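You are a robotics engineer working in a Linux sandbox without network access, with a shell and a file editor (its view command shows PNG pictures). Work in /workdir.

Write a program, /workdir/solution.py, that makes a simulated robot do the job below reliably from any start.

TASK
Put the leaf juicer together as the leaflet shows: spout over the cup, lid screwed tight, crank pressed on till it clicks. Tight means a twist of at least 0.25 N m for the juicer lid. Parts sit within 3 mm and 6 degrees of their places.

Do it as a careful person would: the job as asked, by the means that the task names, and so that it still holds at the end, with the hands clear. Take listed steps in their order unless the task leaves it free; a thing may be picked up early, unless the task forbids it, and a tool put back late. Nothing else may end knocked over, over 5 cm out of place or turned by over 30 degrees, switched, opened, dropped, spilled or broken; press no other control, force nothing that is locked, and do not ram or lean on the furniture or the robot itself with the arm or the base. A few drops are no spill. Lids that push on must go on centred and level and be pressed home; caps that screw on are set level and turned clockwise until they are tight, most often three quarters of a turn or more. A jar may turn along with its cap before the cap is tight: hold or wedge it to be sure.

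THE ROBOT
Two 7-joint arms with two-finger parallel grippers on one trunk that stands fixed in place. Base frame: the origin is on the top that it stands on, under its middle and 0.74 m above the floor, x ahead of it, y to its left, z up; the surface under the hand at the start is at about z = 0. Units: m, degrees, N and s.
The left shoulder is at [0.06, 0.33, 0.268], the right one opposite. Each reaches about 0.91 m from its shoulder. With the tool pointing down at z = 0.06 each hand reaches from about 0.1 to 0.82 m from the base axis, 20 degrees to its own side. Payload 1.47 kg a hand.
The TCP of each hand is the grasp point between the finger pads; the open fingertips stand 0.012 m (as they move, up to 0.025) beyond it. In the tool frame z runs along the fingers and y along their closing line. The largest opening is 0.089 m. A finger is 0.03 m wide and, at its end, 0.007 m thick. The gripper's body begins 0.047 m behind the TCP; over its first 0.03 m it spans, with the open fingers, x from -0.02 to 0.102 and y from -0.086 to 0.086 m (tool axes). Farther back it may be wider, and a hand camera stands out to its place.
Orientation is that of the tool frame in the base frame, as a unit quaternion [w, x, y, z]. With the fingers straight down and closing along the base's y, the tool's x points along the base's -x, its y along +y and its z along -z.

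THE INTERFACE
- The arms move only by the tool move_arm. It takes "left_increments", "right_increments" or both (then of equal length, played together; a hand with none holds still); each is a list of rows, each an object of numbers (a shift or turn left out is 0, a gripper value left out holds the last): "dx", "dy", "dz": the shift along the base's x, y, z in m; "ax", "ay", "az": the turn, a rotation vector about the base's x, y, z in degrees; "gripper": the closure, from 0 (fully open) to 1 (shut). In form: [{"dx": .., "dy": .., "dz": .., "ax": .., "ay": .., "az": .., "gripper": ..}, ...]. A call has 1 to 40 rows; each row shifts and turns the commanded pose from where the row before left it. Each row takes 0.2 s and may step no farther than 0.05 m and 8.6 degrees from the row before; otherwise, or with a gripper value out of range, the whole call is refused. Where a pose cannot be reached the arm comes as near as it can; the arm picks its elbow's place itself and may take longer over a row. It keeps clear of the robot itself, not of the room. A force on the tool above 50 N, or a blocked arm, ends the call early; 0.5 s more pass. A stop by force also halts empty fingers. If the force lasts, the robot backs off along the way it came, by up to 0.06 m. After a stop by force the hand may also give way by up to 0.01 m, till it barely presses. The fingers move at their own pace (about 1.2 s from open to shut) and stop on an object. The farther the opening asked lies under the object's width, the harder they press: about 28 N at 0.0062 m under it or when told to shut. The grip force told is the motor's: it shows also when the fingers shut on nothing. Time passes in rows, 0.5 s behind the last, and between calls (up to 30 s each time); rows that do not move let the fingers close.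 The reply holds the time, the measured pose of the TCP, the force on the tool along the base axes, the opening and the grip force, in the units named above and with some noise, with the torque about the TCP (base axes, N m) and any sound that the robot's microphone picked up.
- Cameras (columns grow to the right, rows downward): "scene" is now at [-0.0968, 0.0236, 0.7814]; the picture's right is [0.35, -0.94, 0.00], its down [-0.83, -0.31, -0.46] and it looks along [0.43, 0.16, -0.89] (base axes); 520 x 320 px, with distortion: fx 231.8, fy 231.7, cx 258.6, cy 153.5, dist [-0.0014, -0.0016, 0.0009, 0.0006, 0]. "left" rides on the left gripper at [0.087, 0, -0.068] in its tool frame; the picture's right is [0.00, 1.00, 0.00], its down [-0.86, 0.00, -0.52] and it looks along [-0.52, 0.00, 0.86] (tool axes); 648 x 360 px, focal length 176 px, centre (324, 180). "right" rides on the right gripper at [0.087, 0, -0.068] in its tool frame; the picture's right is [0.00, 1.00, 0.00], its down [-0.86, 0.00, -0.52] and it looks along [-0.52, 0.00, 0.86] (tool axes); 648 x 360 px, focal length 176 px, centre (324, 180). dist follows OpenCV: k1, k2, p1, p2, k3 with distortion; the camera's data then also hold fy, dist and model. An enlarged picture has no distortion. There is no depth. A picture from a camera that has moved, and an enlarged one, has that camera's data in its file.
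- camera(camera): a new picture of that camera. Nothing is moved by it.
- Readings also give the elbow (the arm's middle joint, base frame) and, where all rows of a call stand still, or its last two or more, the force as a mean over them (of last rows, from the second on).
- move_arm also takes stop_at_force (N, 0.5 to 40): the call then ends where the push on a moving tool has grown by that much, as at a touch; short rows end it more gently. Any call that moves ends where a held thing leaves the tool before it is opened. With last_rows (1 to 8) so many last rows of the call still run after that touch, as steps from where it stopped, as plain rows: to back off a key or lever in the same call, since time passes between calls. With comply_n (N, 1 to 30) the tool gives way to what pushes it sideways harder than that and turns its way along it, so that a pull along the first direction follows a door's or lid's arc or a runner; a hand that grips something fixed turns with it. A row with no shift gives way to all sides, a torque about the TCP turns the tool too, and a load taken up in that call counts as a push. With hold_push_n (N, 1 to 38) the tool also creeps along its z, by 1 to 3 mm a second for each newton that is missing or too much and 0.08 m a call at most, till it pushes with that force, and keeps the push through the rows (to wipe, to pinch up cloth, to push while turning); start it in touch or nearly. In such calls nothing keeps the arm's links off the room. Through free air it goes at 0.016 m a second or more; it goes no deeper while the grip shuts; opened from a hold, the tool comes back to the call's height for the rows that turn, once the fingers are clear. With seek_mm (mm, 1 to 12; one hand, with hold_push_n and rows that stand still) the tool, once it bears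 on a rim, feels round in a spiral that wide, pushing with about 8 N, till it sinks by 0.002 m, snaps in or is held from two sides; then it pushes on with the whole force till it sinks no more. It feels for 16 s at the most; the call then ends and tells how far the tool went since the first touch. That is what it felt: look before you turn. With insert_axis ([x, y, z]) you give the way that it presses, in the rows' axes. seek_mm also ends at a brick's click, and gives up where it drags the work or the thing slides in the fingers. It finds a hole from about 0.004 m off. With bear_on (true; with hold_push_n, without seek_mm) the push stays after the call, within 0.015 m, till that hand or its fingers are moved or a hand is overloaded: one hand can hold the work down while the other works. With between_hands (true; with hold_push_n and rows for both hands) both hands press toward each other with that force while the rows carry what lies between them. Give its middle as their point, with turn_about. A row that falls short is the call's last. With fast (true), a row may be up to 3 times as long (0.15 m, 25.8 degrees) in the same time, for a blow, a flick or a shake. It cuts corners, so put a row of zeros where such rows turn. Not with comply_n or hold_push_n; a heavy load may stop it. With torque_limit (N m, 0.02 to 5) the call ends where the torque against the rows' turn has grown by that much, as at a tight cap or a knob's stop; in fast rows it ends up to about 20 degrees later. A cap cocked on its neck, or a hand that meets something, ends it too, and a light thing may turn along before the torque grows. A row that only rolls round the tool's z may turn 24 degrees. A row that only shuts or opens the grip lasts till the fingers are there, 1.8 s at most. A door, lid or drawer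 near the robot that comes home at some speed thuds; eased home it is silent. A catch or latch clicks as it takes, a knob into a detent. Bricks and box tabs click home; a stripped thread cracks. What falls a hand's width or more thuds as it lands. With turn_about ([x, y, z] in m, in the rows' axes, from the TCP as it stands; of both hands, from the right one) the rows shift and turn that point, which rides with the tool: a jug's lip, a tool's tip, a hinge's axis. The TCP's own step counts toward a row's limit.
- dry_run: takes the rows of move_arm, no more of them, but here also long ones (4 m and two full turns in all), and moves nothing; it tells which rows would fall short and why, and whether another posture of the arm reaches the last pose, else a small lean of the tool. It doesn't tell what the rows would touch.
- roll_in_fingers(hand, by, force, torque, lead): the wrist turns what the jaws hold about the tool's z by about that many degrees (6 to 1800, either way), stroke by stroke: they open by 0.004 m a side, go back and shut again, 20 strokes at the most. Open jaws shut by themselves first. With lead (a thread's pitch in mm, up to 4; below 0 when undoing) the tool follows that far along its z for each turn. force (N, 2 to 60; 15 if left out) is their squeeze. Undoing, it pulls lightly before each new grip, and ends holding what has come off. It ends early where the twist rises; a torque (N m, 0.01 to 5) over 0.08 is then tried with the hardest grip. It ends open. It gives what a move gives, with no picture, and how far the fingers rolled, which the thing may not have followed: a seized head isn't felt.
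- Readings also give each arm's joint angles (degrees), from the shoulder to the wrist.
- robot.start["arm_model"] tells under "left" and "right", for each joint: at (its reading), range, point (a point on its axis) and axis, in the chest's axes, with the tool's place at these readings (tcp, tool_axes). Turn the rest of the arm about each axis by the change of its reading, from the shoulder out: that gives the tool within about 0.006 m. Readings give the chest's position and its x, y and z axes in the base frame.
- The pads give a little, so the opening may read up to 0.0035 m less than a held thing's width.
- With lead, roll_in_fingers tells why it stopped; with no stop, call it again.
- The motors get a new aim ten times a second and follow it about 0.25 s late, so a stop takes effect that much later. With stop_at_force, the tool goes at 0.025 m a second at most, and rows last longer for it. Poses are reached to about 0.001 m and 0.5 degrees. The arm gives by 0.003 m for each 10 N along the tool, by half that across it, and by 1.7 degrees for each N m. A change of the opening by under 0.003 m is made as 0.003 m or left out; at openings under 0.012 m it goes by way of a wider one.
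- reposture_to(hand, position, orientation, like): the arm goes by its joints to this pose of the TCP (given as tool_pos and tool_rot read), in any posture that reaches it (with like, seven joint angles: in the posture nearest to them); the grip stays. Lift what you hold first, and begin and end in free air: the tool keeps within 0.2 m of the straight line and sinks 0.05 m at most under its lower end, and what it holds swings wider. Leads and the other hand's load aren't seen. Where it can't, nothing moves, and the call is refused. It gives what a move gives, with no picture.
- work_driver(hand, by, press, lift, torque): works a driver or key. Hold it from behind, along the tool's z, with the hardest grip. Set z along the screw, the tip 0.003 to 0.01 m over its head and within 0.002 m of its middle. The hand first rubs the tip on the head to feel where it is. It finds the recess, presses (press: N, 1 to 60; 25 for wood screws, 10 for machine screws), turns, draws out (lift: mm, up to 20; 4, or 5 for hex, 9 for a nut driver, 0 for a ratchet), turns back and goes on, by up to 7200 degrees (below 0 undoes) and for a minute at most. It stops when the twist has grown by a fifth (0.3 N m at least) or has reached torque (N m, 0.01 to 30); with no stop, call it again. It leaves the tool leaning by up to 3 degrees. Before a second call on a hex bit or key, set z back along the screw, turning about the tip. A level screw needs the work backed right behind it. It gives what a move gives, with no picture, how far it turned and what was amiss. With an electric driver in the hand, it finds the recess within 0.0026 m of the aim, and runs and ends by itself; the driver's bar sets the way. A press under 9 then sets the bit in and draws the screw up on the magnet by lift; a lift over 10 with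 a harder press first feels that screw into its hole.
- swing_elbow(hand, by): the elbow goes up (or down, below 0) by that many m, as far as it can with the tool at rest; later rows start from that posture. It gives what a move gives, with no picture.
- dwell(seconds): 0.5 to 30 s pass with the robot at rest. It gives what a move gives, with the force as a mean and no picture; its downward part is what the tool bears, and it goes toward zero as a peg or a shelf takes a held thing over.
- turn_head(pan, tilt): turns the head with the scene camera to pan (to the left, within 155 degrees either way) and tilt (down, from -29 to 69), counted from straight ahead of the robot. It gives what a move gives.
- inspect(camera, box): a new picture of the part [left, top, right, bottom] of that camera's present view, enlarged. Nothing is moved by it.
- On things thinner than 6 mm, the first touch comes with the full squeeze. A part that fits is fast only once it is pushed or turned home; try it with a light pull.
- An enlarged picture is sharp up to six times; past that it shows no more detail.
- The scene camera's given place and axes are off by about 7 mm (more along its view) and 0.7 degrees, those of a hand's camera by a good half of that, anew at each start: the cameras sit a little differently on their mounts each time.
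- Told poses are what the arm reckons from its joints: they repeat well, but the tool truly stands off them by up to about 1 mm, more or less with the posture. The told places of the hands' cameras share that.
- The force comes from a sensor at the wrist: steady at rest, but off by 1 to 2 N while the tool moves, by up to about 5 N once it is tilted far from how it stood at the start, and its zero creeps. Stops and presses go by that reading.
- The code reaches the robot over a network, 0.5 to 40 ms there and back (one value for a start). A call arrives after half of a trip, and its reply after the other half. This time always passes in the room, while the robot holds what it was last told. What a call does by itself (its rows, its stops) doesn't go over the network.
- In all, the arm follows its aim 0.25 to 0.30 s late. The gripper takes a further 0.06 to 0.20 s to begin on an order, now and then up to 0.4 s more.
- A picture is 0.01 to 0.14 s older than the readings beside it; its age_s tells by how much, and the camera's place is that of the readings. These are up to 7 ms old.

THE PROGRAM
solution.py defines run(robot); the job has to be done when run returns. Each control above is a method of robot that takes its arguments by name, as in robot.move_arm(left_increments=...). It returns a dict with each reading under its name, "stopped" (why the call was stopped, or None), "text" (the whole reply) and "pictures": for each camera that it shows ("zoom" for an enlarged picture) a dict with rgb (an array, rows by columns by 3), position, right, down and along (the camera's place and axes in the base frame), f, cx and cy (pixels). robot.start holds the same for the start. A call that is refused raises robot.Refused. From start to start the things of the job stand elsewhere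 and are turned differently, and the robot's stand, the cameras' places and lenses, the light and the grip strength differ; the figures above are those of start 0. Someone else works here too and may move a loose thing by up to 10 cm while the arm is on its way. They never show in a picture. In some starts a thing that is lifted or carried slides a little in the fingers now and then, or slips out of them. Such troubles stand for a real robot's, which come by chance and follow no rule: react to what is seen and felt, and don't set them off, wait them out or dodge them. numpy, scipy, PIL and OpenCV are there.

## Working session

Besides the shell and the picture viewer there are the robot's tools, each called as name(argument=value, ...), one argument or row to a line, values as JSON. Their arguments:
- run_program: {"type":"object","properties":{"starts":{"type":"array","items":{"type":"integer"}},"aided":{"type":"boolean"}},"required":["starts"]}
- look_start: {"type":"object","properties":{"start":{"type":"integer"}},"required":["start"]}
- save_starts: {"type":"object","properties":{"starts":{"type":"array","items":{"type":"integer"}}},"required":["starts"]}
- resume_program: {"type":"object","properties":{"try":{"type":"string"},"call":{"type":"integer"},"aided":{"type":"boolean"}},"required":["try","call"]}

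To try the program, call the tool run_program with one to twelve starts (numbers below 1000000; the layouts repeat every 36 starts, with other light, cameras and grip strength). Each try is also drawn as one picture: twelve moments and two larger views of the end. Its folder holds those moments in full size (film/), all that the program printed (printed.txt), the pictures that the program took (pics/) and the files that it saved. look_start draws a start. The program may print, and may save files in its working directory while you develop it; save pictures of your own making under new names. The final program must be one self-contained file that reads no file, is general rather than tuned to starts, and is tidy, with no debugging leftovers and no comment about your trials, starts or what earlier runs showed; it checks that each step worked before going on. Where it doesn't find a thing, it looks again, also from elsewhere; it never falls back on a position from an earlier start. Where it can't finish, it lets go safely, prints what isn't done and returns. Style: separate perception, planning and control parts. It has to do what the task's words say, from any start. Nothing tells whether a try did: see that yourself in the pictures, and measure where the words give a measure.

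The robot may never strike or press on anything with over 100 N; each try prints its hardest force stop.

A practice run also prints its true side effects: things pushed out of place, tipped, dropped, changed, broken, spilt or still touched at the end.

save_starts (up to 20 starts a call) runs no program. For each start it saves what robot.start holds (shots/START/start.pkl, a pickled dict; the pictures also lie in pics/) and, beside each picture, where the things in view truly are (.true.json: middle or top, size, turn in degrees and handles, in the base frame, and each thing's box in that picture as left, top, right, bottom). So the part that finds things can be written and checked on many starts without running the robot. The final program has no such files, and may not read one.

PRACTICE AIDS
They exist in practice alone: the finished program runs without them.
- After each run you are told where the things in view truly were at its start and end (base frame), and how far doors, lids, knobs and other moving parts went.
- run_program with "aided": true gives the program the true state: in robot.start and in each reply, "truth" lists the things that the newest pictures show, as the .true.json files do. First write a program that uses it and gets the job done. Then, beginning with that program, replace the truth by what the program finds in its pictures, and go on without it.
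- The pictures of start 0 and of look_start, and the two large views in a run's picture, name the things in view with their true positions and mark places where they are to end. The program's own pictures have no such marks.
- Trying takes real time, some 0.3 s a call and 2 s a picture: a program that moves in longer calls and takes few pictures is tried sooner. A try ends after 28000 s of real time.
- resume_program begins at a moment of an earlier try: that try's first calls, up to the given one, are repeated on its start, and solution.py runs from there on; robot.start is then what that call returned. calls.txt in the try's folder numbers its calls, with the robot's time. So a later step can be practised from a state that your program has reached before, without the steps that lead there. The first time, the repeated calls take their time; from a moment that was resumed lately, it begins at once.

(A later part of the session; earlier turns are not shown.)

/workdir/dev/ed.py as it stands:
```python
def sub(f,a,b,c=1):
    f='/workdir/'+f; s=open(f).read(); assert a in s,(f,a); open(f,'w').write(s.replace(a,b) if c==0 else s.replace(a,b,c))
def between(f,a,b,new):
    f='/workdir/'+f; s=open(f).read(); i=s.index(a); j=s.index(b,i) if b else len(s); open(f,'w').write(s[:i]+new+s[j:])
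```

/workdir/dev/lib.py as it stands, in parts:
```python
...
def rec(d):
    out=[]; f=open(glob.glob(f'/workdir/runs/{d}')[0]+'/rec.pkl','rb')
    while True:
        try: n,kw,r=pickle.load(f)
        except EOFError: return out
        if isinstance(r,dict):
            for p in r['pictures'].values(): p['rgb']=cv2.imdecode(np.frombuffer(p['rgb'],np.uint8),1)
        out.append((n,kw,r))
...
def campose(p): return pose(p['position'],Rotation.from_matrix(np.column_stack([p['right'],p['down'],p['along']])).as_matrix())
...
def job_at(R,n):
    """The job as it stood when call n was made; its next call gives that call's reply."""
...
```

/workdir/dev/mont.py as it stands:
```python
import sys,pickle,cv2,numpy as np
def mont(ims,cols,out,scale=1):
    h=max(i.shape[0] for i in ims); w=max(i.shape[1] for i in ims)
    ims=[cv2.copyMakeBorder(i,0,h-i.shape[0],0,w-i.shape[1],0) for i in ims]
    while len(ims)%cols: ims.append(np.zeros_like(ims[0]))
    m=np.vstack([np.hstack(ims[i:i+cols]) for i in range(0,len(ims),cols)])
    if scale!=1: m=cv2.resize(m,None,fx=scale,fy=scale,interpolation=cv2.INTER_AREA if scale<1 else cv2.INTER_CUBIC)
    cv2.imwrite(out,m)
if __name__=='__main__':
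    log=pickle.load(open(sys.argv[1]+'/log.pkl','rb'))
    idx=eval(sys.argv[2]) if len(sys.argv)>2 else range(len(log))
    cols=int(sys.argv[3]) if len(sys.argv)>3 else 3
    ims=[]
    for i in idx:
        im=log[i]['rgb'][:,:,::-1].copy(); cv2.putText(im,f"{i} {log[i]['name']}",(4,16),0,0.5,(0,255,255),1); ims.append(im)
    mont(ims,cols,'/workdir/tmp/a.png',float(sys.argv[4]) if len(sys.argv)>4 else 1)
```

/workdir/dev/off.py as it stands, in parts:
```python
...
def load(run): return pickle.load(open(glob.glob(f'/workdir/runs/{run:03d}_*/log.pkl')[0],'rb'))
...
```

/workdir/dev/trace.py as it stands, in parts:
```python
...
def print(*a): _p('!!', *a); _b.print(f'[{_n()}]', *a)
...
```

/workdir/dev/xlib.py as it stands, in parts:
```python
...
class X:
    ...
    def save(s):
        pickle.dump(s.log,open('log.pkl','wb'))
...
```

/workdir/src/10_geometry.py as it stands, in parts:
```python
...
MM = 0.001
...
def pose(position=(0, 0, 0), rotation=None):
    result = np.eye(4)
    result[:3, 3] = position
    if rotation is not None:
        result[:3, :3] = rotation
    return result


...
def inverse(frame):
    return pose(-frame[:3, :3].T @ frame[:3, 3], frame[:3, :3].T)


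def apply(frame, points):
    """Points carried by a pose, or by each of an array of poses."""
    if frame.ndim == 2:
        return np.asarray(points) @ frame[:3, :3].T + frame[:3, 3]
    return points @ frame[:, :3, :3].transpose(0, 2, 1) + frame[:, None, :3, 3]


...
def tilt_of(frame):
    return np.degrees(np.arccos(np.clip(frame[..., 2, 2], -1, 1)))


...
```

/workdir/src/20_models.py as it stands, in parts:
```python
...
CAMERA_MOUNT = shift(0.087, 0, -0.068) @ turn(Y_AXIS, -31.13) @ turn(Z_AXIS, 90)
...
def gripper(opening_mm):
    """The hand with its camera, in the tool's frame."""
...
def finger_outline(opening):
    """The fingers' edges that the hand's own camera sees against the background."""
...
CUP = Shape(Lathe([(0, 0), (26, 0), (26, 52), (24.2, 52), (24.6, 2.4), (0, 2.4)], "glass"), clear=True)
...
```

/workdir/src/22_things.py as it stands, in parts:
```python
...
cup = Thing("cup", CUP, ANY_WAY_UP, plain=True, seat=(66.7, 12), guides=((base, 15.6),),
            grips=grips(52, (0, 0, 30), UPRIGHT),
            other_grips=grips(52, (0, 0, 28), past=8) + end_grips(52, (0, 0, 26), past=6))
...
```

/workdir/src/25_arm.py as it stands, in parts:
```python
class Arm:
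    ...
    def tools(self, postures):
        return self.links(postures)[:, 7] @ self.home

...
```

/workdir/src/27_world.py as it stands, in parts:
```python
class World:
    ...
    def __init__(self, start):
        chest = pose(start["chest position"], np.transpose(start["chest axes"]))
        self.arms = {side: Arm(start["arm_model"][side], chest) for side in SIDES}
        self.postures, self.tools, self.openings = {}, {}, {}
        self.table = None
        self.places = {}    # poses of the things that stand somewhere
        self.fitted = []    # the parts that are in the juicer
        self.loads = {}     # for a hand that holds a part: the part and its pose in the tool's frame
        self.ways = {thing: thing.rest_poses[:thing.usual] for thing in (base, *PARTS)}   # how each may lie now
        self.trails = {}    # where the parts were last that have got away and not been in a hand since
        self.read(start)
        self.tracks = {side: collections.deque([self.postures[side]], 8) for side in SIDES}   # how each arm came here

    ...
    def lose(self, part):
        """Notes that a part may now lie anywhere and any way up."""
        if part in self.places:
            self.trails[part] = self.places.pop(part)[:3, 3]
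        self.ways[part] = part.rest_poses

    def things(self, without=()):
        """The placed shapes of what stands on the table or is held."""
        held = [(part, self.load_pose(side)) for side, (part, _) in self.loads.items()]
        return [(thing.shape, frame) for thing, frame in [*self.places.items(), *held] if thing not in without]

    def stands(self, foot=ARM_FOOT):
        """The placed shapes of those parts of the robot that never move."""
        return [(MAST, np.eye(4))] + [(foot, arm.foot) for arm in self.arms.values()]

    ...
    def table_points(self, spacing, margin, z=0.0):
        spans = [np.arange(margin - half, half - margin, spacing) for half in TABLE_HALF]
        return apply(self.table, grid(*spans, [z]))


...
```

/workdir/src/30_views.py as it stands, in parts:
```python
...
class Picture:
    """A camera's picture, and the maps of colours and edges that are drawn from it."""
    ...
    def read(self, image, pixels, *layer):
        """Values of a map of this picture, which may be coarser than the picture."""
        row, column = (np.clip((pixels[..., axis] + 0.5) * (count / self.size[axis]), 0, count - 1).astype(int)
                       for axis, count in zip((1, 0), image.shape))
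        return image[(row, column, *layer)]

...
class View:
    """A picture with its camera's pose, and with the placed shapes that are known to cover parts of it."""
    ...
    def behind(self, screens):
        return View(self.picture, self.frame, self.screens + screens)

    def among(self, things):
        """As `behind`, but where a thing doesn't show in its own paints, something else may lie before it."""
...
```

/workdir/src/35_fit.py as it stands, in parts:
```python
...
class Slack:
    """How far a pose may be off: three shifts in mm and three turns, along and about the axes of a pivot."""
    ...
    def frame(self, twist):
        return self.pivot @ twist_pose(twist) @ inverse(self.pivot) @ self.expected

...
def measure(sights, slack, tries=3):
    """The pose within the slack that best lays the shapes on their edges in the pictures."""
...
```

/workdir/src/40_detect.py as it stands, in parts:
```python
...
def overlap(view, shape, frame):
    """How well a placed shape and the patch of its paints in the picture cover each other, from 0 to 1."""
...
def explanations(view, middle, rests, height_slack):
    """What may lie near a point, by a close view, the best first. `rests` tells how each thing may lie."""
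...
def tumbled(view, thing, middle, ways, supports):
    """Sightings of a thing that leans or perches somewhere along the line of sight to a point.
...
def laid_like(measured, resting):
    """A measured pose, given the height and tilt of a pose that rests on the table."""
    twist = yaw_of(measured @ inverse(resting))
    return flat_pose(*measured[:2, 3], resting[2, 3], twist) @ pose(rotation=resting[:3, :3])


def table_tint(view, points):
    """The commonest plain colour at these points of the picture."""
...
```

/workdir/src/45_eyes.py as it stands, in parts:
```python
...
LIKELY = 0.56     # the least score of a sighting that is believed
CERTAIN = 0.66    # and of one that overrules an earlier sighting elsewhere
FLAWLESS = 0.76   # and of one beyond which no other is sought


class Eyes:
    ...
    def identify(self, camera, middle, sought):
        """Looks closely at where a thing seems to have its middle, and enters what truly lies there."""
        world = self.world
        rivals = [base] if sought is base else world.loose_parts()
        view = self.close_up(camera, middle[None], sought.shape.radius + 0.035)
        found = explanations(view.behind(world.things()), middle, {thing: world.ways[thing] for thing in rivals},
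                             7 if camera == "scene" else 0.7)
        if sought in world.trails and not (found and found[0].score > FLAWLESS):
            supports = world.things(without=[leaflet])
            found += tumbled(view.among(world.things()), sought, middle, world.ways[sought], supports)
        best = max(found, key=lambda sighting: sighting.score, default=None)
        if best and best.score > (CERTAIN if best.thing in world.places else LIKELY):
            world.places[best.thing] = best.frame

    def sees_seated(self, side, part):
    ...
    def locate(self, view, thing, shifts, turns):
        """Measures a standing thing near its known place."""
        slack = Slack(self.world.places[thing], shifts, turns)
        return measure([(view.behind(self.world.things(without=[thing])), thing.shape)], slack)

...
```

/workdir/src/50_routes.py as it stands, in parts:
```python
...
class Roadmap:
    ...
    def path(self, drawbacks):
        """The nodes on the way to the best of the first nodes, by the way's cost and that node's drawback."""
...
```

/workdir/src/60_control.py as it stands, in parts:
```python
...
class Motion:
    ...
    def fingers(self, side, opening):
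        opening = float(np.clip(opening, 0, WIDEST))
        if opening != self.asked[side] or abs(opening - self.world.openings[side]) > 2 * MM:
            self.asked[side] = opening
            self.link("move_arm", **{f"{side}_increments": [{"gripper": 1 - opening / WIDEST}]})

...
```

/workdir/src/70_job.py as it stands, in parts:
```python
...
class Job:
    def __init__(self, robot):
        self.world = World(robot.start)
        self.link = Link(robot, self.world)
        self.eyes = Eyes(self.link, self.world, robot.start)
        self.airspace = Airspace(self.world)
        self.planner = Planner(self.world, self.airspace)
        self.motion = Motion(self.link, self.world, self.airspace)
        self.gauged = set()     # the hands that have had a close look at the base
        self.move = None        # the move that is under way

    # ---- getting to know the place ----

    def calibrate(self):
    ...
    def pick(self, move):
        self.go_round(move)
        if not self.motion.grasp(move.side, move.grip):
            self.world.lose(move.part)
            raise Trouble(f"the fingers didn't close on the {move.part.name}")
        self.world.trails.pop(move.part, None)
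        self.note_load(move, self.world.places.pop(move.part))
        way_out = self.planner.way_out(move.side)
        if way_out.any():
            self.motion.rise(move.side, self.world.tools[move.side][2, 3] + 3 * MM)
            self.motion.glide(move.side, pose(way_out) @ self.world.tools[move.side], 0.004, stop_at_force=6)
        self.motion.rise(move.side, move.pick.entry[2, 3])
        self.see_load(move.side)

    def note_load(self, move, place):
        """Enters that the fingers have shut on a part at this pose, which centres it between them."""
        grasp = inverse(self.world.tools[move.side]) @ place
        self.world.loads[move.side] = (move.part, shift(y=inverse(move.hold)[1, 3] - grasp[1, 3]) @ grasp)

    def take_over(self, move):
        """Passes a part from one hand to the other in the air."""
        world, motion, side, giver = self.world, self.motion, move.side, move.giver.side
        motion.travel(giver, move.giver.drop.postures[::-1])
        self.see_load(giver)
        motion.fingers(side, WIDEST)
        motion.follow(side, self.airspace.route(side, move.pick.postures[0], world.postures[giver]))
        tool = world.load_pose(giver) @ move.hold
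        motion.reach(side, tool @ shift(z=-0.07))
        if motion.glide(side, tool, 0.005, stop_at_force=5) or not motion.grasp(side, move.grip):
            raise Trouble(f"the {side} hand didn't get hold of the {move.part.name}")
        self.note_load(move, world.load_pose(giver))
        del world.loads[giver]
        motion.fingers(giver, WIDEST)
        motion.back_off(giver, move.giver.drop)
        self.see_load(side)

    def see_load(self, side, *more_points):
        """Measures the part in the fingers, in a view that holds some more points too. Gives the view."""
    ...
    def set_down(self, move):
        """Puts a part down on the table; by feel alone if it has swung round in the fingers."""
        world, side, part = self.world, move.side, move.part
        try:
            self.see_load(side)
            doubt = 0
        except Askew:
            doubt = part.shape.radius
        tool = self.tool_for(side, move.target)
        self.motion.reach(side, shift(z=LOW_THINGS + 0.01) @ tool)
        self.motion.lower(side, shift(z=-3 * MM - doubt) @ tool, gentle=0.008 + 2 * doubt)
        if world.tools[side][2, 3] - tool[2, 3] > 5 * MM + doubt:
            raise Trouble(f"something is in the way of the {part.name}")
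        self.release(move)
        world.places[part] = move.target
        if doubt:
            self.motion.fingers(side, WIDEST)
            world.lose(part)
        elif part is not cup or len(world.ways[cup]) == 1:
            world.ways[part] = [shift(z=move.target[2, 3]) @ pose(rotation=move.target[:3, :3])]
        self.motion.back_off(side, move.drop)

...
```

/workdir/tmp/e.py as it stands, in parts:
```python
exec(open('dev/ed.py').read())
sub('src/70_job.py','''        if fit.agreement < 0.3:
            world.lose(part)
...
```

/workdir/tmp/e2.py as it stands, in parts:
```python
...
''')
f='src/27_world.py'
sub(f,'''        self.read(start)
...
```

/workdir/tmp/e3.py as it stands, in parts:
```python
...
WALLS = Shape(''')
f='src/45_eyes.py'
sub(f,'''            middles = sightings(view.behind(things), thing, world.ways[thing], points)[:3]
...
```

View /workdir/tmp/m.png

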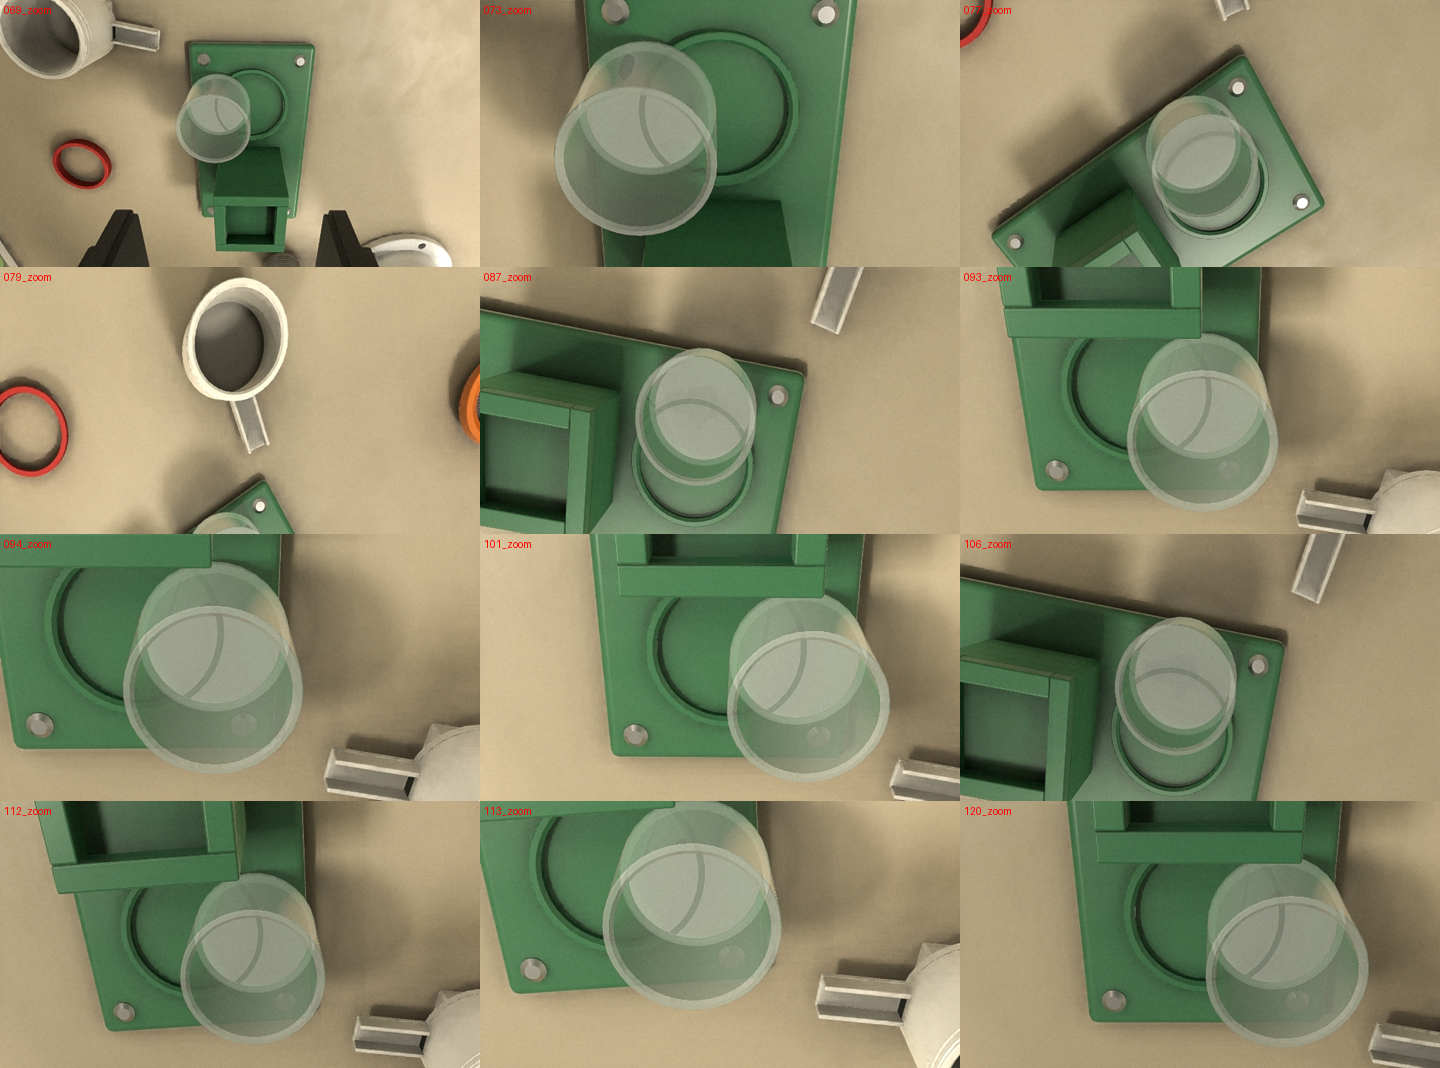

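```bash
cd /workdir; cat src/30_views.py src/35_fit.py; cat runs/042_start132/pics/093_zoom.json
```

```text
# ======================================================================================
# Perception: pictures and views
# ======================================================================================

# Redness, blueness and lightness of each paint beside the table's, and how much they vary.
TABLE_PAINT = ((0, 0, -0.05), (0.014, 0.018, 0.35))
PAINTS = {
    "white": ((-0.042, 0.092, -0.2), (0.017, 0.032, 0.5)),
    "paper": ((-0.04, 0.09, 0.15), (0.025, 0.03, 0.3)),
    "steel": ((-0.035, 0.09, -0.25), (0.027, 0.042, 0.4)),
    "dim": ((-0.072, 0.19, -0.85), (0.025, 0.055, 0.5)),
    "black": ((-0.052, 0.17, -1.1), (0.035, 0.065, 0.35)),
    "glass": ((-0.09, 0.078, -0.05), (0.024, 0.027, 0.22)),
    "tile": ((-0.14, 0.06, -0.1), (0.025, 0.03, 0.35)),
    "brown": ((0.15, 0.05, -1.1), (0.065, 0.06, 0.4)),
    "red": ((0.8, 0.06, -0.75), (0.3, 0.07, 0.45)),
    "orange": ((0.51, -0.5, -0.6), (0.11, 0.22, 0.4)),
    "lime": ((-0.48, -0.59, -0.5), (0.11, 0.17, 0.45)),
    "pine": ((-0.48, -0.05, -0.8), (0.12, 0.07, 0.45)),
}


def paint_numbers(names):
    return np.array([list(PAINTS).index(name) for name in names], int)


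@functools.cache
def paints_of(shape):
    """The numbers of a shape's paints, the more striking first."""
    return paint_numbers([name for name in reversed(PAINTS) if any(solid.paint == name for solid in shape.solids)])


class Lens:
    """What is learnt about a camera: how it truly sits, and the colour that the table has in it."""

    def __init__(self):
        self.correction = np.eye(4)
        self.table_tint = None


class Picture:
    """A camera's picture, and the maps of colours and edges that are drawn from it."""

    def __init__(self, shot, lens):
        self.lens, self.rgb = lens, np.asarray(shot["rgb"])
        self.size = np.array(self.rgb.shape[1::-1])
        self.focal, self.centre = shot["f"], np.array([shot["cx"], shot["cy"]]) - 0.5
        self.grains = {}

    def shows(self, pixels, margin=2):
        off = abs(pixels - (self.size - 1) / 2) - ((self.size - 1) / 2 - margin)
        return np.maximum(off[..., 0], off[..., 1]) < 0

    def read(self, image, pixels, *layer):
        """Values of a map of this picture, which may be coarser than the picture."""
        row, column = (np.clip((pixels[..., axis] + 0.5) * (count / self.size[axis]), 0, count - 1).astype(int)
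                       for axis, count in zip((1, 0), image.shape))
        return image[(row, column, *layer)]

    def tones(self):
        return cv2.GaussianBlur(np.log(np.float32(self.rgb) + 25), (0, 0), 0.8)

    def tints(self):
        """Redness, blueness and lightness, such that a shadow changes only the last."""
        red, green, blue = cv2.split(cv2.GaussianBlur(np.log(np.float32(self.rgb) + 6), (0, 0), 0.8))
        light = (red + green + blue) / 3
        return np.dstack([red - green, blue - green - 0.07 * light, light])

    def density(self, paint):
        """How likely each pixel's colour is for a paint."""
        centre, spread = np.float32(paint)
        scaled = cv2.transform(self.tints, np.c_[np.eye(3), -centre - self.lens.table_tint] / spread[:, None])
        return cv2.pow(cv2.transform(scaled * scaled, np.array([[1, 1, 1, 6]]) / 6), -4) / spread.prod()

    def table_odds(self):
        """From -1 to 1, whether the table's top is what the picture shows around each pixel."""
        return np.clip(4 * cv2.blur(1 / (1 + 300 / self.density(TABLE_PAINT)), (7, 7)) - 2.6, -1, 1)

    def paint_odds(self):
        """From -1 to 1, whether each pixel shows a paint rather than the table or anything else."""
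        table = self.density(TABLE_PAINT)
        return np.dstack([np.float16(2 / (1 + (table + 0.04 / math.prod(paint[1])) / self.density(paint)) - 1)
                          for paint in PAINTS.values()])

    def grain(self, blur):
        """Edge directions as doubled angles: of length near 1 on a clear edge, near 0 on a plain area."""
        if blur and blur not in self.grains:
            self.grains[blur] = cv2.GaussianBlur(self.grain(0), (0, 0), blur)
        elif blur not in self.grains:
            dx, dy = (cv2.Sobel(self.tones, cv2.CV_32F, *order, scale=0.125) for order in ((1, 0), (0, 1)))
            xx, xy, yy = (cv2.GaussianBlur((a * b).sum(2), (0, 0), 0.7) for a, b in ((dx, dx), (dx, dy), (dy, dy)))
            floor = max(4 * float(np.quantile(xx + yy, 0.25)), 1e-4)
            self.grains[0] = np.dstack([xx - yy, 2 * xy]) / (xx + yy + floor)[..., None]
        return self.grains[blur]

    def edge_support(self, pixels, normals, blur=0):
        """How well the picture's edges agree with these, from -1 to 1."""
        grain, nx, ny = self.read(self.grain(blur), pixels), normals[..., 0], normals[..., 1]
        return grain[..., 0] * (nx * nx - ny * ny) + grain[..., 1] * 2 * nx * ny

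    def nearest_edges(self, pixels, normals, reach):
        """Offsets along the normals to the best edge within reach (in pixels), and how clear each is."""
        offsets = np.arange(-reach - 1.5, reach + 1.6, 0.5)
        tangents = np.c_[normals[:, 1], -normals[:, 0]]
        profile = 0
        for aside in (-2, 0, 2):
            spots = ((pixels + aside * tangents)[:, None] + offsets[:, None] * normals[:, None]).astype(np.float32)
            profile = profile + cv2.remap(self.tones, spots, None, cv2.INTER_CUBIC, borderMode=cv2.BORDER_REPLICATE) / 3
        slope = np.linalg.norm(profile[:, 2:] - profile[:, :-2], axis=2)
        before, here, after = slope[:, :-2], slope[:, 1:-1], slope[:, 2:]
        clarity = here ** 2 / (here ** 2 + 0.02 ** 2)
        merit = ((here >= before) & (here > after)) * clarity * here ** 0.25 / (1 + (offsets[2:-2] / reach) ** 2)
        rows, best = np.arange(len(pixels)), merit.argmax(1)
        a, b, c = before[rows, best], here[rows, best], after[rows, best]
        offset = offsets[2:-2][best] + np.clip(0.25 * (c - a) / np.maximum(2 * b - a - c, 1e-6), -0.25, 0.25)
        aligned = np.clip(1 + self.edge_support(pixels + offset[:, None] * normals, normals), 0, 1)
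        return offset, clarity[rows, best] * (merit[rows, best] > 0) * aligned


class View:
    """A picture with its camera's pose, and with the placed shapes that are known to cover parts of it."""

    def __init__(self, picture, frame, screens=()):
        self.picture, self.frame, self.screens = picture, frame, list(screens)
        self.eye, self.into_camera = frame[:3, 3], inverse(frame)

    def behind(self, screens):
        return View(self.picture, self.frame, self.screens + screens)

    def among(self, things):
        """As `behind`, but where a thing doesn't show in its own paints, something else may lie before it."""
        view = self.behind(things)
        view.uncovered = self.uncovered.copy()
        for shape, frame in things:
            odds = np.float32(self.picture.paint_odds[..., paints_of(shape)]).max(2)
            view.uncovered &= self.free_of([(shape, frame)]) | (cv2.resize(odds, view.uncovered.shape[::-1]) < -0.5)
        return view

    def project(self, points):
        local = apply(self.into_camera, points)
        return local[..., :2] / np.maximum(local[..., 2:], 1e-3) * self.picture.focal + self.picture.centre

    def pixel_size(self, points):
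        return np.maximum(apply(self.into_camera, points)[..., 2], 0.02) / self.picture.focal

    def normals(self, points, tangents):
        """Pixels of edge points, and the directions across the edges there."""
        pixels = self.project(points)
        along = unit(self.project(points + 0.1 * MM * tangents) - pixels)
        return pixels, np.stack([-along[..., 1], along[..., 0]], -1)

    def free_of(self, screens):
        """A coarse map of where none of these screens covers the picture."""
        columns, rows = self.picture.size // 3
        pixels = (grid(range(rows), range(columns))[:, ::-1] + 0.5) * self.picture.size / (columns, rows) - 0.5
        rays = unit(np.c_[(pixels - self.picture.centre) / self.picture.focal, np.ones(len(pixels))])
        free = np.isinf(in_batches(lambda some: range_to(screens, self.eye, some), rays @ self.frame[:3, :3].T, 5000))
        return cv2.erode(free.reshape(rows, columns).astype(np.uint8), np.ones((3, 3))) > 0

    def uncovered(self):
        return self.free_of(self.screens)

    def sees(self, pixels):
        return self.picture.shows(pixels) & self.picture.read(self.uncovered, pixels)

    def sample(self, image, points, *layer):
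        """Values of a map of the picture at these points; 0 where they can't be seen."""
        pixels = self.project(points)
        return np.float32(self.picture.read(image, pixels, *layer)) * self.sees(pixels)

    def edges_of(self, shape, frame):
        """Points and tangents along the edges of a placed shape that are in view, and which share these are."""
        spacing = max(4 * self.pixel_size(apply(frame, shape.middle)), shape.radius / 40)
        points, tangents = shape.visible_edges(apply(inverse(frame), self.eye), spacing)
        points, tangents = apply(frame, points), tangents @ frame[:3, :3].T
        seen = (self.picture.shows(self.project(points), 4)
                & (range_to(self.screens, self.eye, unit(points - self.eye)) > length(points - self.eye)))
        return points[seen], tangents[seen], seen.sum() / max(len(seen), 1)

    def paint_blob(self, paint, points, radius):
        """By how much a paint is commoner within a radius of these points than just beyond it."""
        size = self.picture.size
        sums = cv2.integral(np.float32(self.picture.paint_odds[..., paint]).clip(0)
                            * cv2.resize(self.uncovered.astype(np.float32), tuple(map(int, size))))
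        pixels, half = self.project(points), radius / self.pixel_size(points)[:, None]

        def total(reach):
            (left, top), (right, bottom) = (np.clip(pixels + way * reach, 0, size).astype(int).T for way in (-1, 1))
            return sums[bottom, right] - sums[bottom, left] - sums[top, right] + sums[top, left]

        return (total(half) - (total(3 * half) - total(2 * half)) / 5) / (2 * half[:, 0]) ** 2


def range_to(solids, eye, rays):
    """How far rays from an eye run before they meet one of these placed shapes, its own housing apart."""
    nearest = np.full(len(rays), np.inf)
    for shape, frame in solids:
        centre = apply(frame, shape.middle) - eye
        spare = centre @ centre - shape.radius ** 2
        near = rays @ centre > (np.sqrt(spare) if spare > 0 else -np.inf)
        if near.any():
            hits = shape.first_hit(frame, eye, rays[near])
            nearest[near] = np.minimum(nearest[near], np.where(hits > 0.03, hits, np.inf).min(0))
    return nearest


# ======================================================================================
# Perception: measuring poses by edges
# ======================================================================================

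@dataclasses.dataclass
class Fit:
    frame: np.ndarray
    agreement: float    # share of the edges in view that the pictures show where they should be
    in_view: float      # share of the edges that is in view


class Slack:
    """How far a pose may be off: three shifts in mm and three turns, along and about the axes of a pivot."""

    def __init__(self, expected, shifts, turns, pivot=None):
        self.expected = expected
        self.pivot = pose(expected[:3, 3]) if pivot is None else pivot
        self.spread = np.r_[np.multiply(shifts, MM), np.radians(turns)]

    def frame(self, twist):
        return self.pivot @ twist_pose(twist) @ inverse(self.pivot) @ self.expected

    def effects(self, view, points, pixels, normals):
        """How many pixels each edge point moves across its edge for each unit of a twist."""
        nudged = view.project(points + 0.1 * MM * self.pivot[:3, :3].T[:, None])
        push = ((nudged - pixels) * normals).sum(2).T / (0.1 * MM)
        return np.c_[push, np.cross(apply(inverse(self.pivot), points), push)]


def refine(sights, slack, twist, reaches):
    """Draws shapes onto the nearest edges in pictures. `sights` holds pairs of a view and a shape."""
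    for reach in reaches:
        rows, shares = [], []
        for view, shape in sights:
            points, tangents, share = view.edges_of(shape, slack.frame(twist))
            shares.append(share)
            if len(points):
                pixels, normals = view.normals(points, tangents)
                rows.append((slack.effects(view, points, pixels, normals),
                             *view.picture.nearest_edges(pixels, normals, reach)))
        if not rows:
            return Fit(slack.expected, 0.0, 0.0)
        effects, offsets, clarity = map(np.concatenate, zip(*rows))
        step = np.zeros(6)
        for tolerance in np.geomspace(reach, max(0.8, reach / 4), 8):
            weights = 0.2 * clarity / (1 + ((offsets - effects @ step) / tolerance) ** 2) ** 2
            step = np.linalg.solve(effects.T @ (effects * weights[:, None]) + np.diag(slack.spread ** -2),
                                   effects.T @ (weights * offsets) - twist / slack.spread ** 2)
        twist = twist + step
    return Fit(slack.frame(twist), np.mean(clarity * (abs(offsets - effects @ step) < 1)), max(shares))


def measure(sights, slack, tries=3):
    """The pose within the slack that best lays the shapes on their edges in the pictures."""
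    twists = np.random.default_rng(0).normal(size=(2000, 6)) * 1.3 * slack.spread
    support = -0.004 * ((twists / slack.spread) ** 2).sum(1)
    for view, shape in sights:
        points, tangents, _ = view.edges_of(shape, slack.expected)
        if len(points):
            points, tangents = (array[::len(points) // 150 + 1] for array in (points, tangents))
            moves = twists[:, None, :3] + np.cross(twists[:, None, 3:], apply(inverse(slack.pivot), points))
            pixels = view.project(points + moves @ slack.pivot[:3, :3].T)
            support += (view.picture.edge_support(pixels, view.normals(points, tangents)[1], 2)
                        * view.picture.shows(pixels)).mean(1) / len(sights)
    starts = [np.zeros(6), *twists[np.argsort(-support)[:tries]]]
    return max((refine(sights, slack, twist, (6, 4, 2.5, 2, 1.5)) for twist in starts), key=lambda fit: fit.agreement)
{"position": [0.2943, -0.2787, 0.2715], "right": [0.7008, 0.7124, 0.0396], "down": [0.595, -0.6142, 0.5185], "along": [0.3936, -0.3397, -0.8542], "f": 857.0, "cx": 362.9, "cy": 369.7, "age_s": 0.048}
```

```bash
cd /workdir; cat > tmp/c132.py <<'E'
exec(open('/workdir/dev/lib.py').read())
D='runs/042_start132/pics/'
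def shot_of(n):
    d=json.load(open(D+n+'.json')); d['rgb']=cv2.imread(D+n+'.png')[:,:,::-1].copy(); return d
R=rec('033_start60')
j=job_at(R,min(i for i,(a,b,r) in enumerate(R) if i>38 and a=='reposture_to')); w=j.world; e=j.eyes
print([t.name for t in w.places])
L=e.lenses['right']
print(e.calibrate('right',[(View(Picture(shot_of(n),L),CAMERA_MOUNT),finger_outline(o)) for n,o in (('008_zoom',0.0888),('011_zoom',0.027))]))
def view(n):
    d=shot_of(n); T=campose(d)@inverse(CAMERA_MOUNT)
    return View(Picture(d,L),T@CAMERA_MOUNT@L.correction,[(gripper(68),T)]+w.stands())
w.places.pop(cup,None)
v=view('083_right'); L.table_tint=table_tint(v.behind(w.things()),w.table_points(0.015,0.03))
f=e.locate(view('069_zoom'),base,(8,8,0.7),(0.2,0.2,2)); print('base',f.agreement,f.frame[:3,3]); w.places[base]=laid_like(f.frame,w.places[base])
w.ways[cup]=cup.rest_poses
mid=np.array([0.359,-0.338,0.043])
def show(s): return f'{s.score:.2f} {np.round(1000*(apply(s.frame,CUP.middle)-mid),1)} tilt {tilt_of(s.frame):.0f}'
if __name__=='__main__':
  for n in ['077_zoom','087_zoom','093_zoom','094_zoom','106_zoom','112_zoom','113_zoom']:
    v=view(n); a=v.among(w.things())
    ex=explanations(v.behind(w.things()),mid,{cup:w.ways[cup]},0.7)
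    tb=tumbled(a,cup,mid,w.ways[cup],w.things(without=[leaflet]))
    F=pose(mid-CUP.middle)
    for k in range(2): ft=measure([(View(v.picture,v.frame),CUP)],Slack(F,(2,2,1),(4,4,1),pose(mid))); F=ft.frame
    f2=measure([(a,CUP)],Slack(F,(1,1,1),(1,1,1),pose(mid)))
    print(n,'flat',[show(s) for s in ex[:1]],'tumbled',[show(s) for s in sorted(tb,key=lambda s:-s.score)[:3]])
    print('    true: agr %.2f'%ft.agreement,np.round(1000*(apply(F,CUP.middle)-mid),1),round(tilt_of(F),1),'among agr %.2f view %.2f overlap %.2f'%(f2.agreement,f2.in_view,overlap(a,CUP,f2.frame)))
E
python3 tmp/c132.py | cut -c1-260
```

```text
['leaflet', 'seal ring', 'bowl', 'auger', 'basket', 'crank', 'base', 'lid', 'sieve', 'cup']
True
base 0.7978458346634254 [ 0.29 -0.31 -0.  ]
077_zoom flat [] tumbled ['0.53 [ -1.6   0.6 -11.6] tilt 3', '0.50 [-8.3 -5.1  3.1] tilt 152', '0.47 [-7.8 -4.5  9.4] tilt 156']
    true: agr 0.60 [-0.2  2.  -0.5] 1.8 among agr 0.60 view 1.00 overlap 0.53
087_zoom flat [] tumbled ['0.54 [ 0.8  1.9 -0.7] tilt 2', '0.54 [-0.1  2.  -8.7] tilt 180', '0.48 [ 1.7  2.1 -4.3] tilt 94']
    true: agr 0.65 [ 0.5  2.6 -0.7] 2.4 among agr 0.65 view 1.00 overlap 0.55
093_zoom flat [] tumbled ['0.53 [ 3.4 -0.3 -8. ] tilt 3', '0.44 [  6.  -11.5 -11.9] tilt 158', '0.42 [-3.2  3.1 24.3] tilt 151']
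    true: agr 0.61 [-0.4  1.8 -0.7] 0.7 among agr 0.62 view 0.99 overlap 0.58
094_zoom flat [] tumbled ['0.54 [-0.5  1.7 -0.7] tilt 1', '0.47 [ 10.2  -8.  -10.3] tilt 158', '0.44 [11.1 -8.2 -7.6] tilt 153']
    true: agr 0.60 [-0.5  1.9 -0.5] 0.9 among agr 0.60 view 0.99 overlap 0.59
106_zoom flat [] tumbled ['0.55 [-0.4  2.1 -1.9] tilt 180', '0.51 [ 0.5  2.  -0.8] tilt 2', '0.41 [2.2 4.6 4.9] tilt 88']
    true: agr 0.65 [ 0.3  2.8 -0.5] 2.4 among agr 0.65 view 1.00 overlap 0.51
112_zoom flat [] tumbled ['0.51 [ 3.1 -0.8 -7.1] tilt 176', '0.44 [-14.7  13.4  -1.3] tilt 89', '0.40 [-3.9  4.7 21. ] tilt 29']
    true: agr 0.64 [-0.7  1.9 -0.5] 0.8 among agr 0.64 view 0.98 overlap 0.59
113_zoom flat [] tumbled ['0.51 [ 0.8  0.7 -1.8] tilt 2', '0.47 [10.6 -5.9 -7.1] tilt 27', '0.46 [ 7.9 -4.8 -1. ] tilt 25']
    true: agr 0.62 [-0.7  2.  -0.3] 0.8 among agr 0.62 view 0.94 overlap 0.62
```

```bash
cd /workdir; awk '$1>=520{printf "%s:%s ",$1,substr($4,1,4)}' runs/042_start109/calls.txt; echo; ls runs/042_start109/pics | grep png | awk -F_ '$1>=560' | tr '\n' ' '; python3 - <<'E'
from PIL import Image, ImageDraw
import glob,json,os
fs=sorted(f for f in glob.glob('runs/042_start109/pics/*_zoom.png'))[-24:]
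W=Image.new('RGB',(1440,1200))
for k,f in enumerate(fs):
    d=json.load(open(f[:-3]+'json'))
    i=Image.open(f).convert('RGB').resize((360,200)); ImageDraw.Draw(i).text((4,4),os.path.basename(f)[:3]+' %.2f %.2f %.2f'%tuple(d['position']),fill='red'); W.paste(i,((k%4)*360,(k//4)*200))
W.save('tmp/m.png')
E
```

```text
520:repo 521:dwel 522:came 523:insp 524:move 525:move 526:move 527:dwel 528:insp 529:move 530:move 531:move 532:move 533:dwel 534:insp 535:repo 536:repo 537:repo 538:repo 539:repo 540:repo 541:repo 542:repo 543:repo 544:repo 545:repo 546:dwel 547:insp 548:move 549:move 550:move 551:move 552:move 553:repo 554:repo 555:dwel 556:came 557:insp 558:move 559:move 560:move 561:dwel 562:insp 563:move 564:move 565:move 566:move 567:dwel 568:insp 569:repo 570:repo 571:repo 572:repo 573:repo 574:repo 575:dwel 576:insp 577:repo 578:repo 579:repo 580:repo 581:repo 582:repo 583:dwel 584:insp 585:move 586:move 587:move 588:repo 589:repo 590:dwel 591:insp 592:move 593:move 594:move 595:repo 596:repo 597:dwel 598:insp 599:move 600:move 601:move 602:repo 603:repo 604:dwel 605:insp 606:move 607:move 608:move 609:repo 610:repo 611:dwel 612:insp 613:move 614:move 615:move 616:move 617:move 618:repo 619:repo 620:dwel 621:came 622:insp 623:move 624:move 625:move 626:dwel 627:insp 628:move 629:move 630:move 631:move 632:dwel 633:insp 634:repo 635:repo 636:repo 637:repo 638:repo 639:repo 640:repo 641:repo 642:dwel 643:insp 644:move 645:move 646:dwel 647:insp 648:move 649:dwel 650:insp 651:move 652:move 653:move 654:move 655:move 656:dwel 657:insp 658:repo 659:repo 660:move 661:move 662:move 663:move 664:move 665:move 666:dwel 667:insp 668:move 
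566_zoom.png 570_right.png 571_zoom.png 576_zoom.png 582_zoom.png 596_zoom.png 605_right.png 606_zoom.png 611_zoom.png 617_zoom.png 626_zoom.png 634_zoom.png 641_zoom.png 648_zoom.png 656_zoom.png 663_zoom.png 672_left.png 673_zoom.png 678_zoom.png 685_zoom.png 695_zoom.png 699_zoom.png 702_zoom.png 709_zoom.png 720_zoom.png 
```

View /workdir/tmp/m.png

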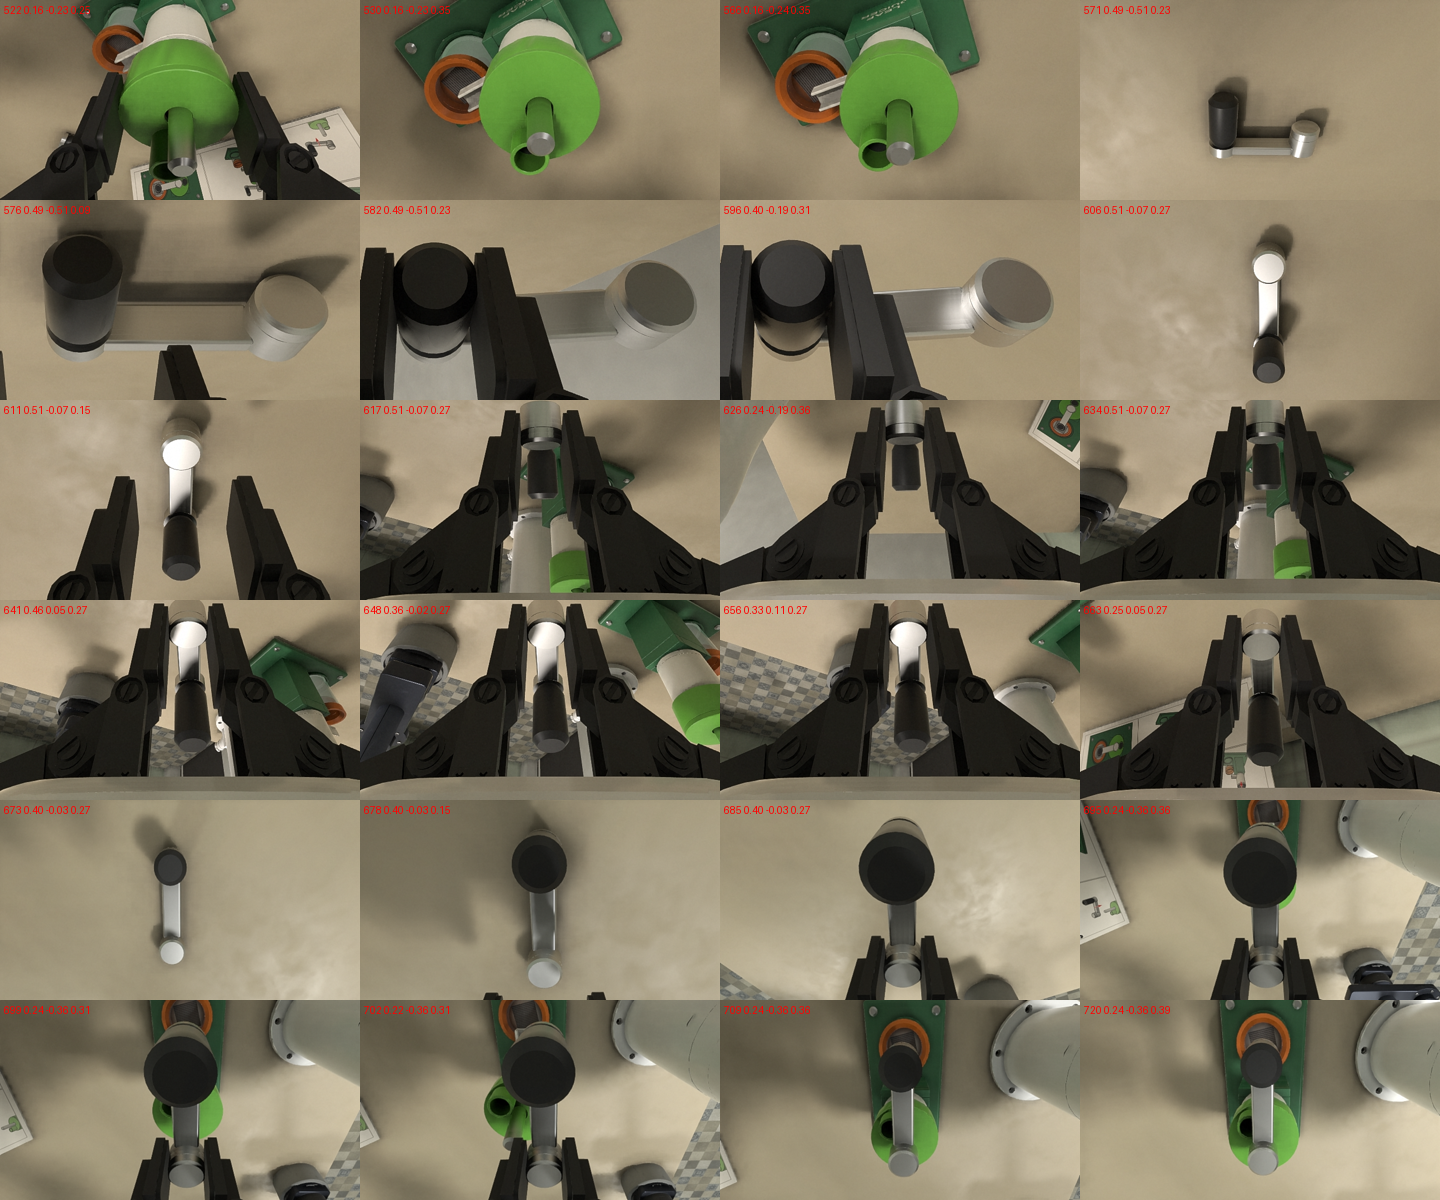

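```bash
cd /workdir; python3 - <<'E'
exec(open('dev/ed.py').read())
sub('src/27_world.py',
"""        self.read(start)
        self.tracks""",
"""        self.misses = collections.Counter()   # and how often each has been missed in that time
        self.read(start)
        self.tracks""")
sub('src/27_world.py',
"""        self.ways[part] = part.rest_poses

""",
"""        self.ways[part] = part.rest_poses
        self.misses[part] += 1

    def take(self, part):
        \"\"\"Notes that a hand has got hold of a part. Gives the pose in which it lay.\"\"\"
        self.trails.pop(part, None)
        del self.misses[part]
        return self.places.pop(part)

""")
sub('src/70_job.py',
"""        self.world.trails.pop(move.part, None)
        self.note_load(move, self.world.places.pop(move.part))
""",
"""        self.note_load(move, self.world.take(move.part))
""")
sub('src/45_eyes.py',
"""FLAWLESS = 0.76   # and of one beyond which no other is sought
""",
"""FLAWLESS = 0.76   # and of one beyond which no other is sought
LENIENCE = (0, 0, 0.03, 0.06, 0.09)   # how much less will do, in turn, for a part that is missed again and again
""")
sub('src/45_eyes.py',
"""        if best and best.score > (CERTAIN if best.thing in world.places else LIKELY):
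            world.places[best.thing] = best.frame
""",
"""        if best and best.score > self.least_score(best.thing):
            world.places[best.thing] = best.frame

    def least_score(self, thing):
        if thing in self.world.places:
            return CERTAIN
        return LIKELY - LENIENCE[self.world.misses[thing] % len(LENIENCE)]
""")
sub('src/70_job.py',
"""        self.move = None        # the move that is under way
""",
"""        self.move = None        # the move that is under way
        self.hindered = False   # whether the last part to be put down met something too early
""")
sub('src/70_job.py',
"""by feel alone if it has swung round in the fingers.""",
"""by feel alone if it may have swung round in the fingers.""")
sub('src/70_job.py',
"""            self.see_load(side)
            doubt = 0
""",
"""            self.see_load(side)
            doubt = part.shape.radius if self.hindered else 0
""")
sub('src/70_job.py',
"""        if world.tools[side][2, 3] - tool[2, 3] > 5 * MM + doubt:
            raise""",
"""        self.hindered = world.tools[side][2, 3] - tool[2, 3] > 5 * MM + doubt
        if self.hindered:
            raise""")
E
diff -r backup/src_v9 src | grep -c '^[<>]'; cat dev/drop.py; cat dev/askew.py; grep -n "identify" dev/trace.py | cut -c1-250
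```

```text
27


# ---- development: lets parts fall on purpose, to practise the recovery ----
_D = dict(rng=None, count=collections.Counter(), armed=None)
_CHANCE = {cup: 0.6, sieve: 0.6, bowl: 0.6, basket: 0.5, ring: 0.4, auger: 0.6, lid: 0.6, crank: 0.5}
_pick0, _follow0 = Job.pick, Motion.follow
def _pick(self, move):
    _pick0(self, move)
    if _D['rng'] is None: _D['rng'] = np.random.default_rng(int(abs(self.world.places[base][0, 3]) * 1e8))
    if _D['rng'].random() < _CHANCE[move.part] and _D['count'][move.part] < 2:
        _D['count'][move.part] += 1; _D['armed'] = move.side
def _follow(self, side, route):
    if _D['armed'] != side or not route or side not in self.world.loads: return _follow0(self, side, route)
    _D['armed'] = None; arm = self.world.arms[side]; part = self.world.loads[side][0]
    qs = np.vstack([joint_line(a, b) for a, b in itertools.pairwise([self.world.postures[side], *route])])
    path = arm.tools(qs); k = int(_D['rng'].random() ** 1.3 * len(path)); path = path[:k + 3]
    keep = [path[0]]
    for t in path[1:]:
        if distance(t, keep[-1]) > 0.03 or angle_between(t, keep[-1]) > 6: keep.append(t)
    rows = [row for a, b in zip(keep, keep[1:]) for row in rows_between(a, b, 0.049)] or [np.zeros(6)]
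    names = ("dx", "dy", "dz", "ax", "ay", "az")
    rows = [dict(zip(names, map(float, np.r_[row[:3], np.degrees(row[3:])]))) for row in rows]
    rows[max(0, len(rows) - 3)]['gripper'] = 0
    for first in range(0, len(rows), 40): self.link("move_arm", **{f"{side}_increments": rows[first:first + 40]})
    self.fingers(side, WIDEST); self.link("dwell", seconds=2)
    print('DROP', part.name, _fr(self.world.load_pose(side)))
    self.world.lose(self.world.unload(side))
    raise Lost(f"the {part.name} slipped out of the fingers")
Job.pick, Motion.follow = _pick, _follow


# ---- development: collects pictures of parts that have fallen on things ----
_NM={'juice cup':cup,'foam sieve':sieve,'spouted bowl':bowl,'strainer basket':basket,'seal ring':ring,'juicer auger':auger,'juicer lid':lid,'juicer crank':crank}
def _main(robot):
    job = Job(robot); w, mo = job.world, job.motion
    job.calibrate(); job.find_furniture(); job.find_juicer()
    rng = np.random.default_rng(int(abs(w.places[base][0, 3]) * 1e8)); k = int(rng.integers(0, 6))
    for part in PARTS[:k]: job.persist(job.add, part)
    for part in rng.permutation(PARTS[k:]):
        try:
            job.recover(); job.seek([part], rounds=3)
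            if part not in w.places: continue
            move = job.approach(part); job.pick(move.first); side = move.first.side; job.move = None
            others = [t for t in PARTS if t in w.places and t not in w.fitted]
            for _ in range(40):
                at = apply(w.places[base], [rng.uniform(-0.06, 0.11), rng.uniform(-0.05, 0.05), 0]) if rng.random() < 0.7 or not others else w.middle(others[rng.integers(len(others))]) + rng.normal(size=3) * 0.012
                tops = [apply(F, s.skin)[length((apply(F, s.skin) - at)[:, :2]) < 0.075][:, 2].max(initial=0.02) for s, F in w.things(without=[part])]
                z = max(tops) + part.shape.radius + 0.012
                tool = flat_pose(*at[:2], z, rng.uniform(0, 360)) @ turn(Y_AXIS, rng.choice([0, 25, -25, 45])) @ TOOL_DOWN
                site = job.planner.sites(side, 70, tool[None], max(0.02, 0.27 - z), [part])[0]
                if site and site.cost < 4: break
            mo.travel(side, site.postures); mo.reach(side, tool); w.unload(side); del w.places[part]; mo.fingers(side, WIDEST); job.link('dwell', seconds=2); mo.back_off(side, site)
            lo = job.airspace.lookouts(np.array([[*at[:2], 0.05]])); lo = [l for l in lo if l[2][0] > 0.7]
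            for i in rng.permutation(len(lo))[:3]:
                s, q, _ = lo[i]; mo.fingers(s, WIDEST); mo.travel(s, [q]); job.link.settle()
                r = job.link('camera', camera=s); tr = [t for t in (r['truth']['things'] if isinstance(r['truth'], dict) else r['truth']) if _NM.get(t['name']) is part]
                if tr:
                    job.eyes.close_up(s, np.array(tr[0]['centre'])[None] + rng.normal(size=3) * 0.008, part.shape.radius + 0.035)
                    _p('SAMPLE', part.name, '|', tr[0]['centre'], tr[0]['tilt'])
        except Trouble as e:
            print(e)
            with contextlib.suppress(Trouble): job.let_go()
            job.move = None
_job_run = _main
37:    _p('identify', a[0], a[2].name, a[1][:2] * 1000, '->', (_ex[0].thing.name, _fr(_ex[0].frame)) if _ex else None, ' '.join(f'({e.thing.name[:3]} {tilt_of(e.frame):.0f} {e.score:.2f})' for e in _ex[:4]), '' if a[2] in s.world.places else 'NO')
38:_wrap(Eyes, 'identify', _conf)
```

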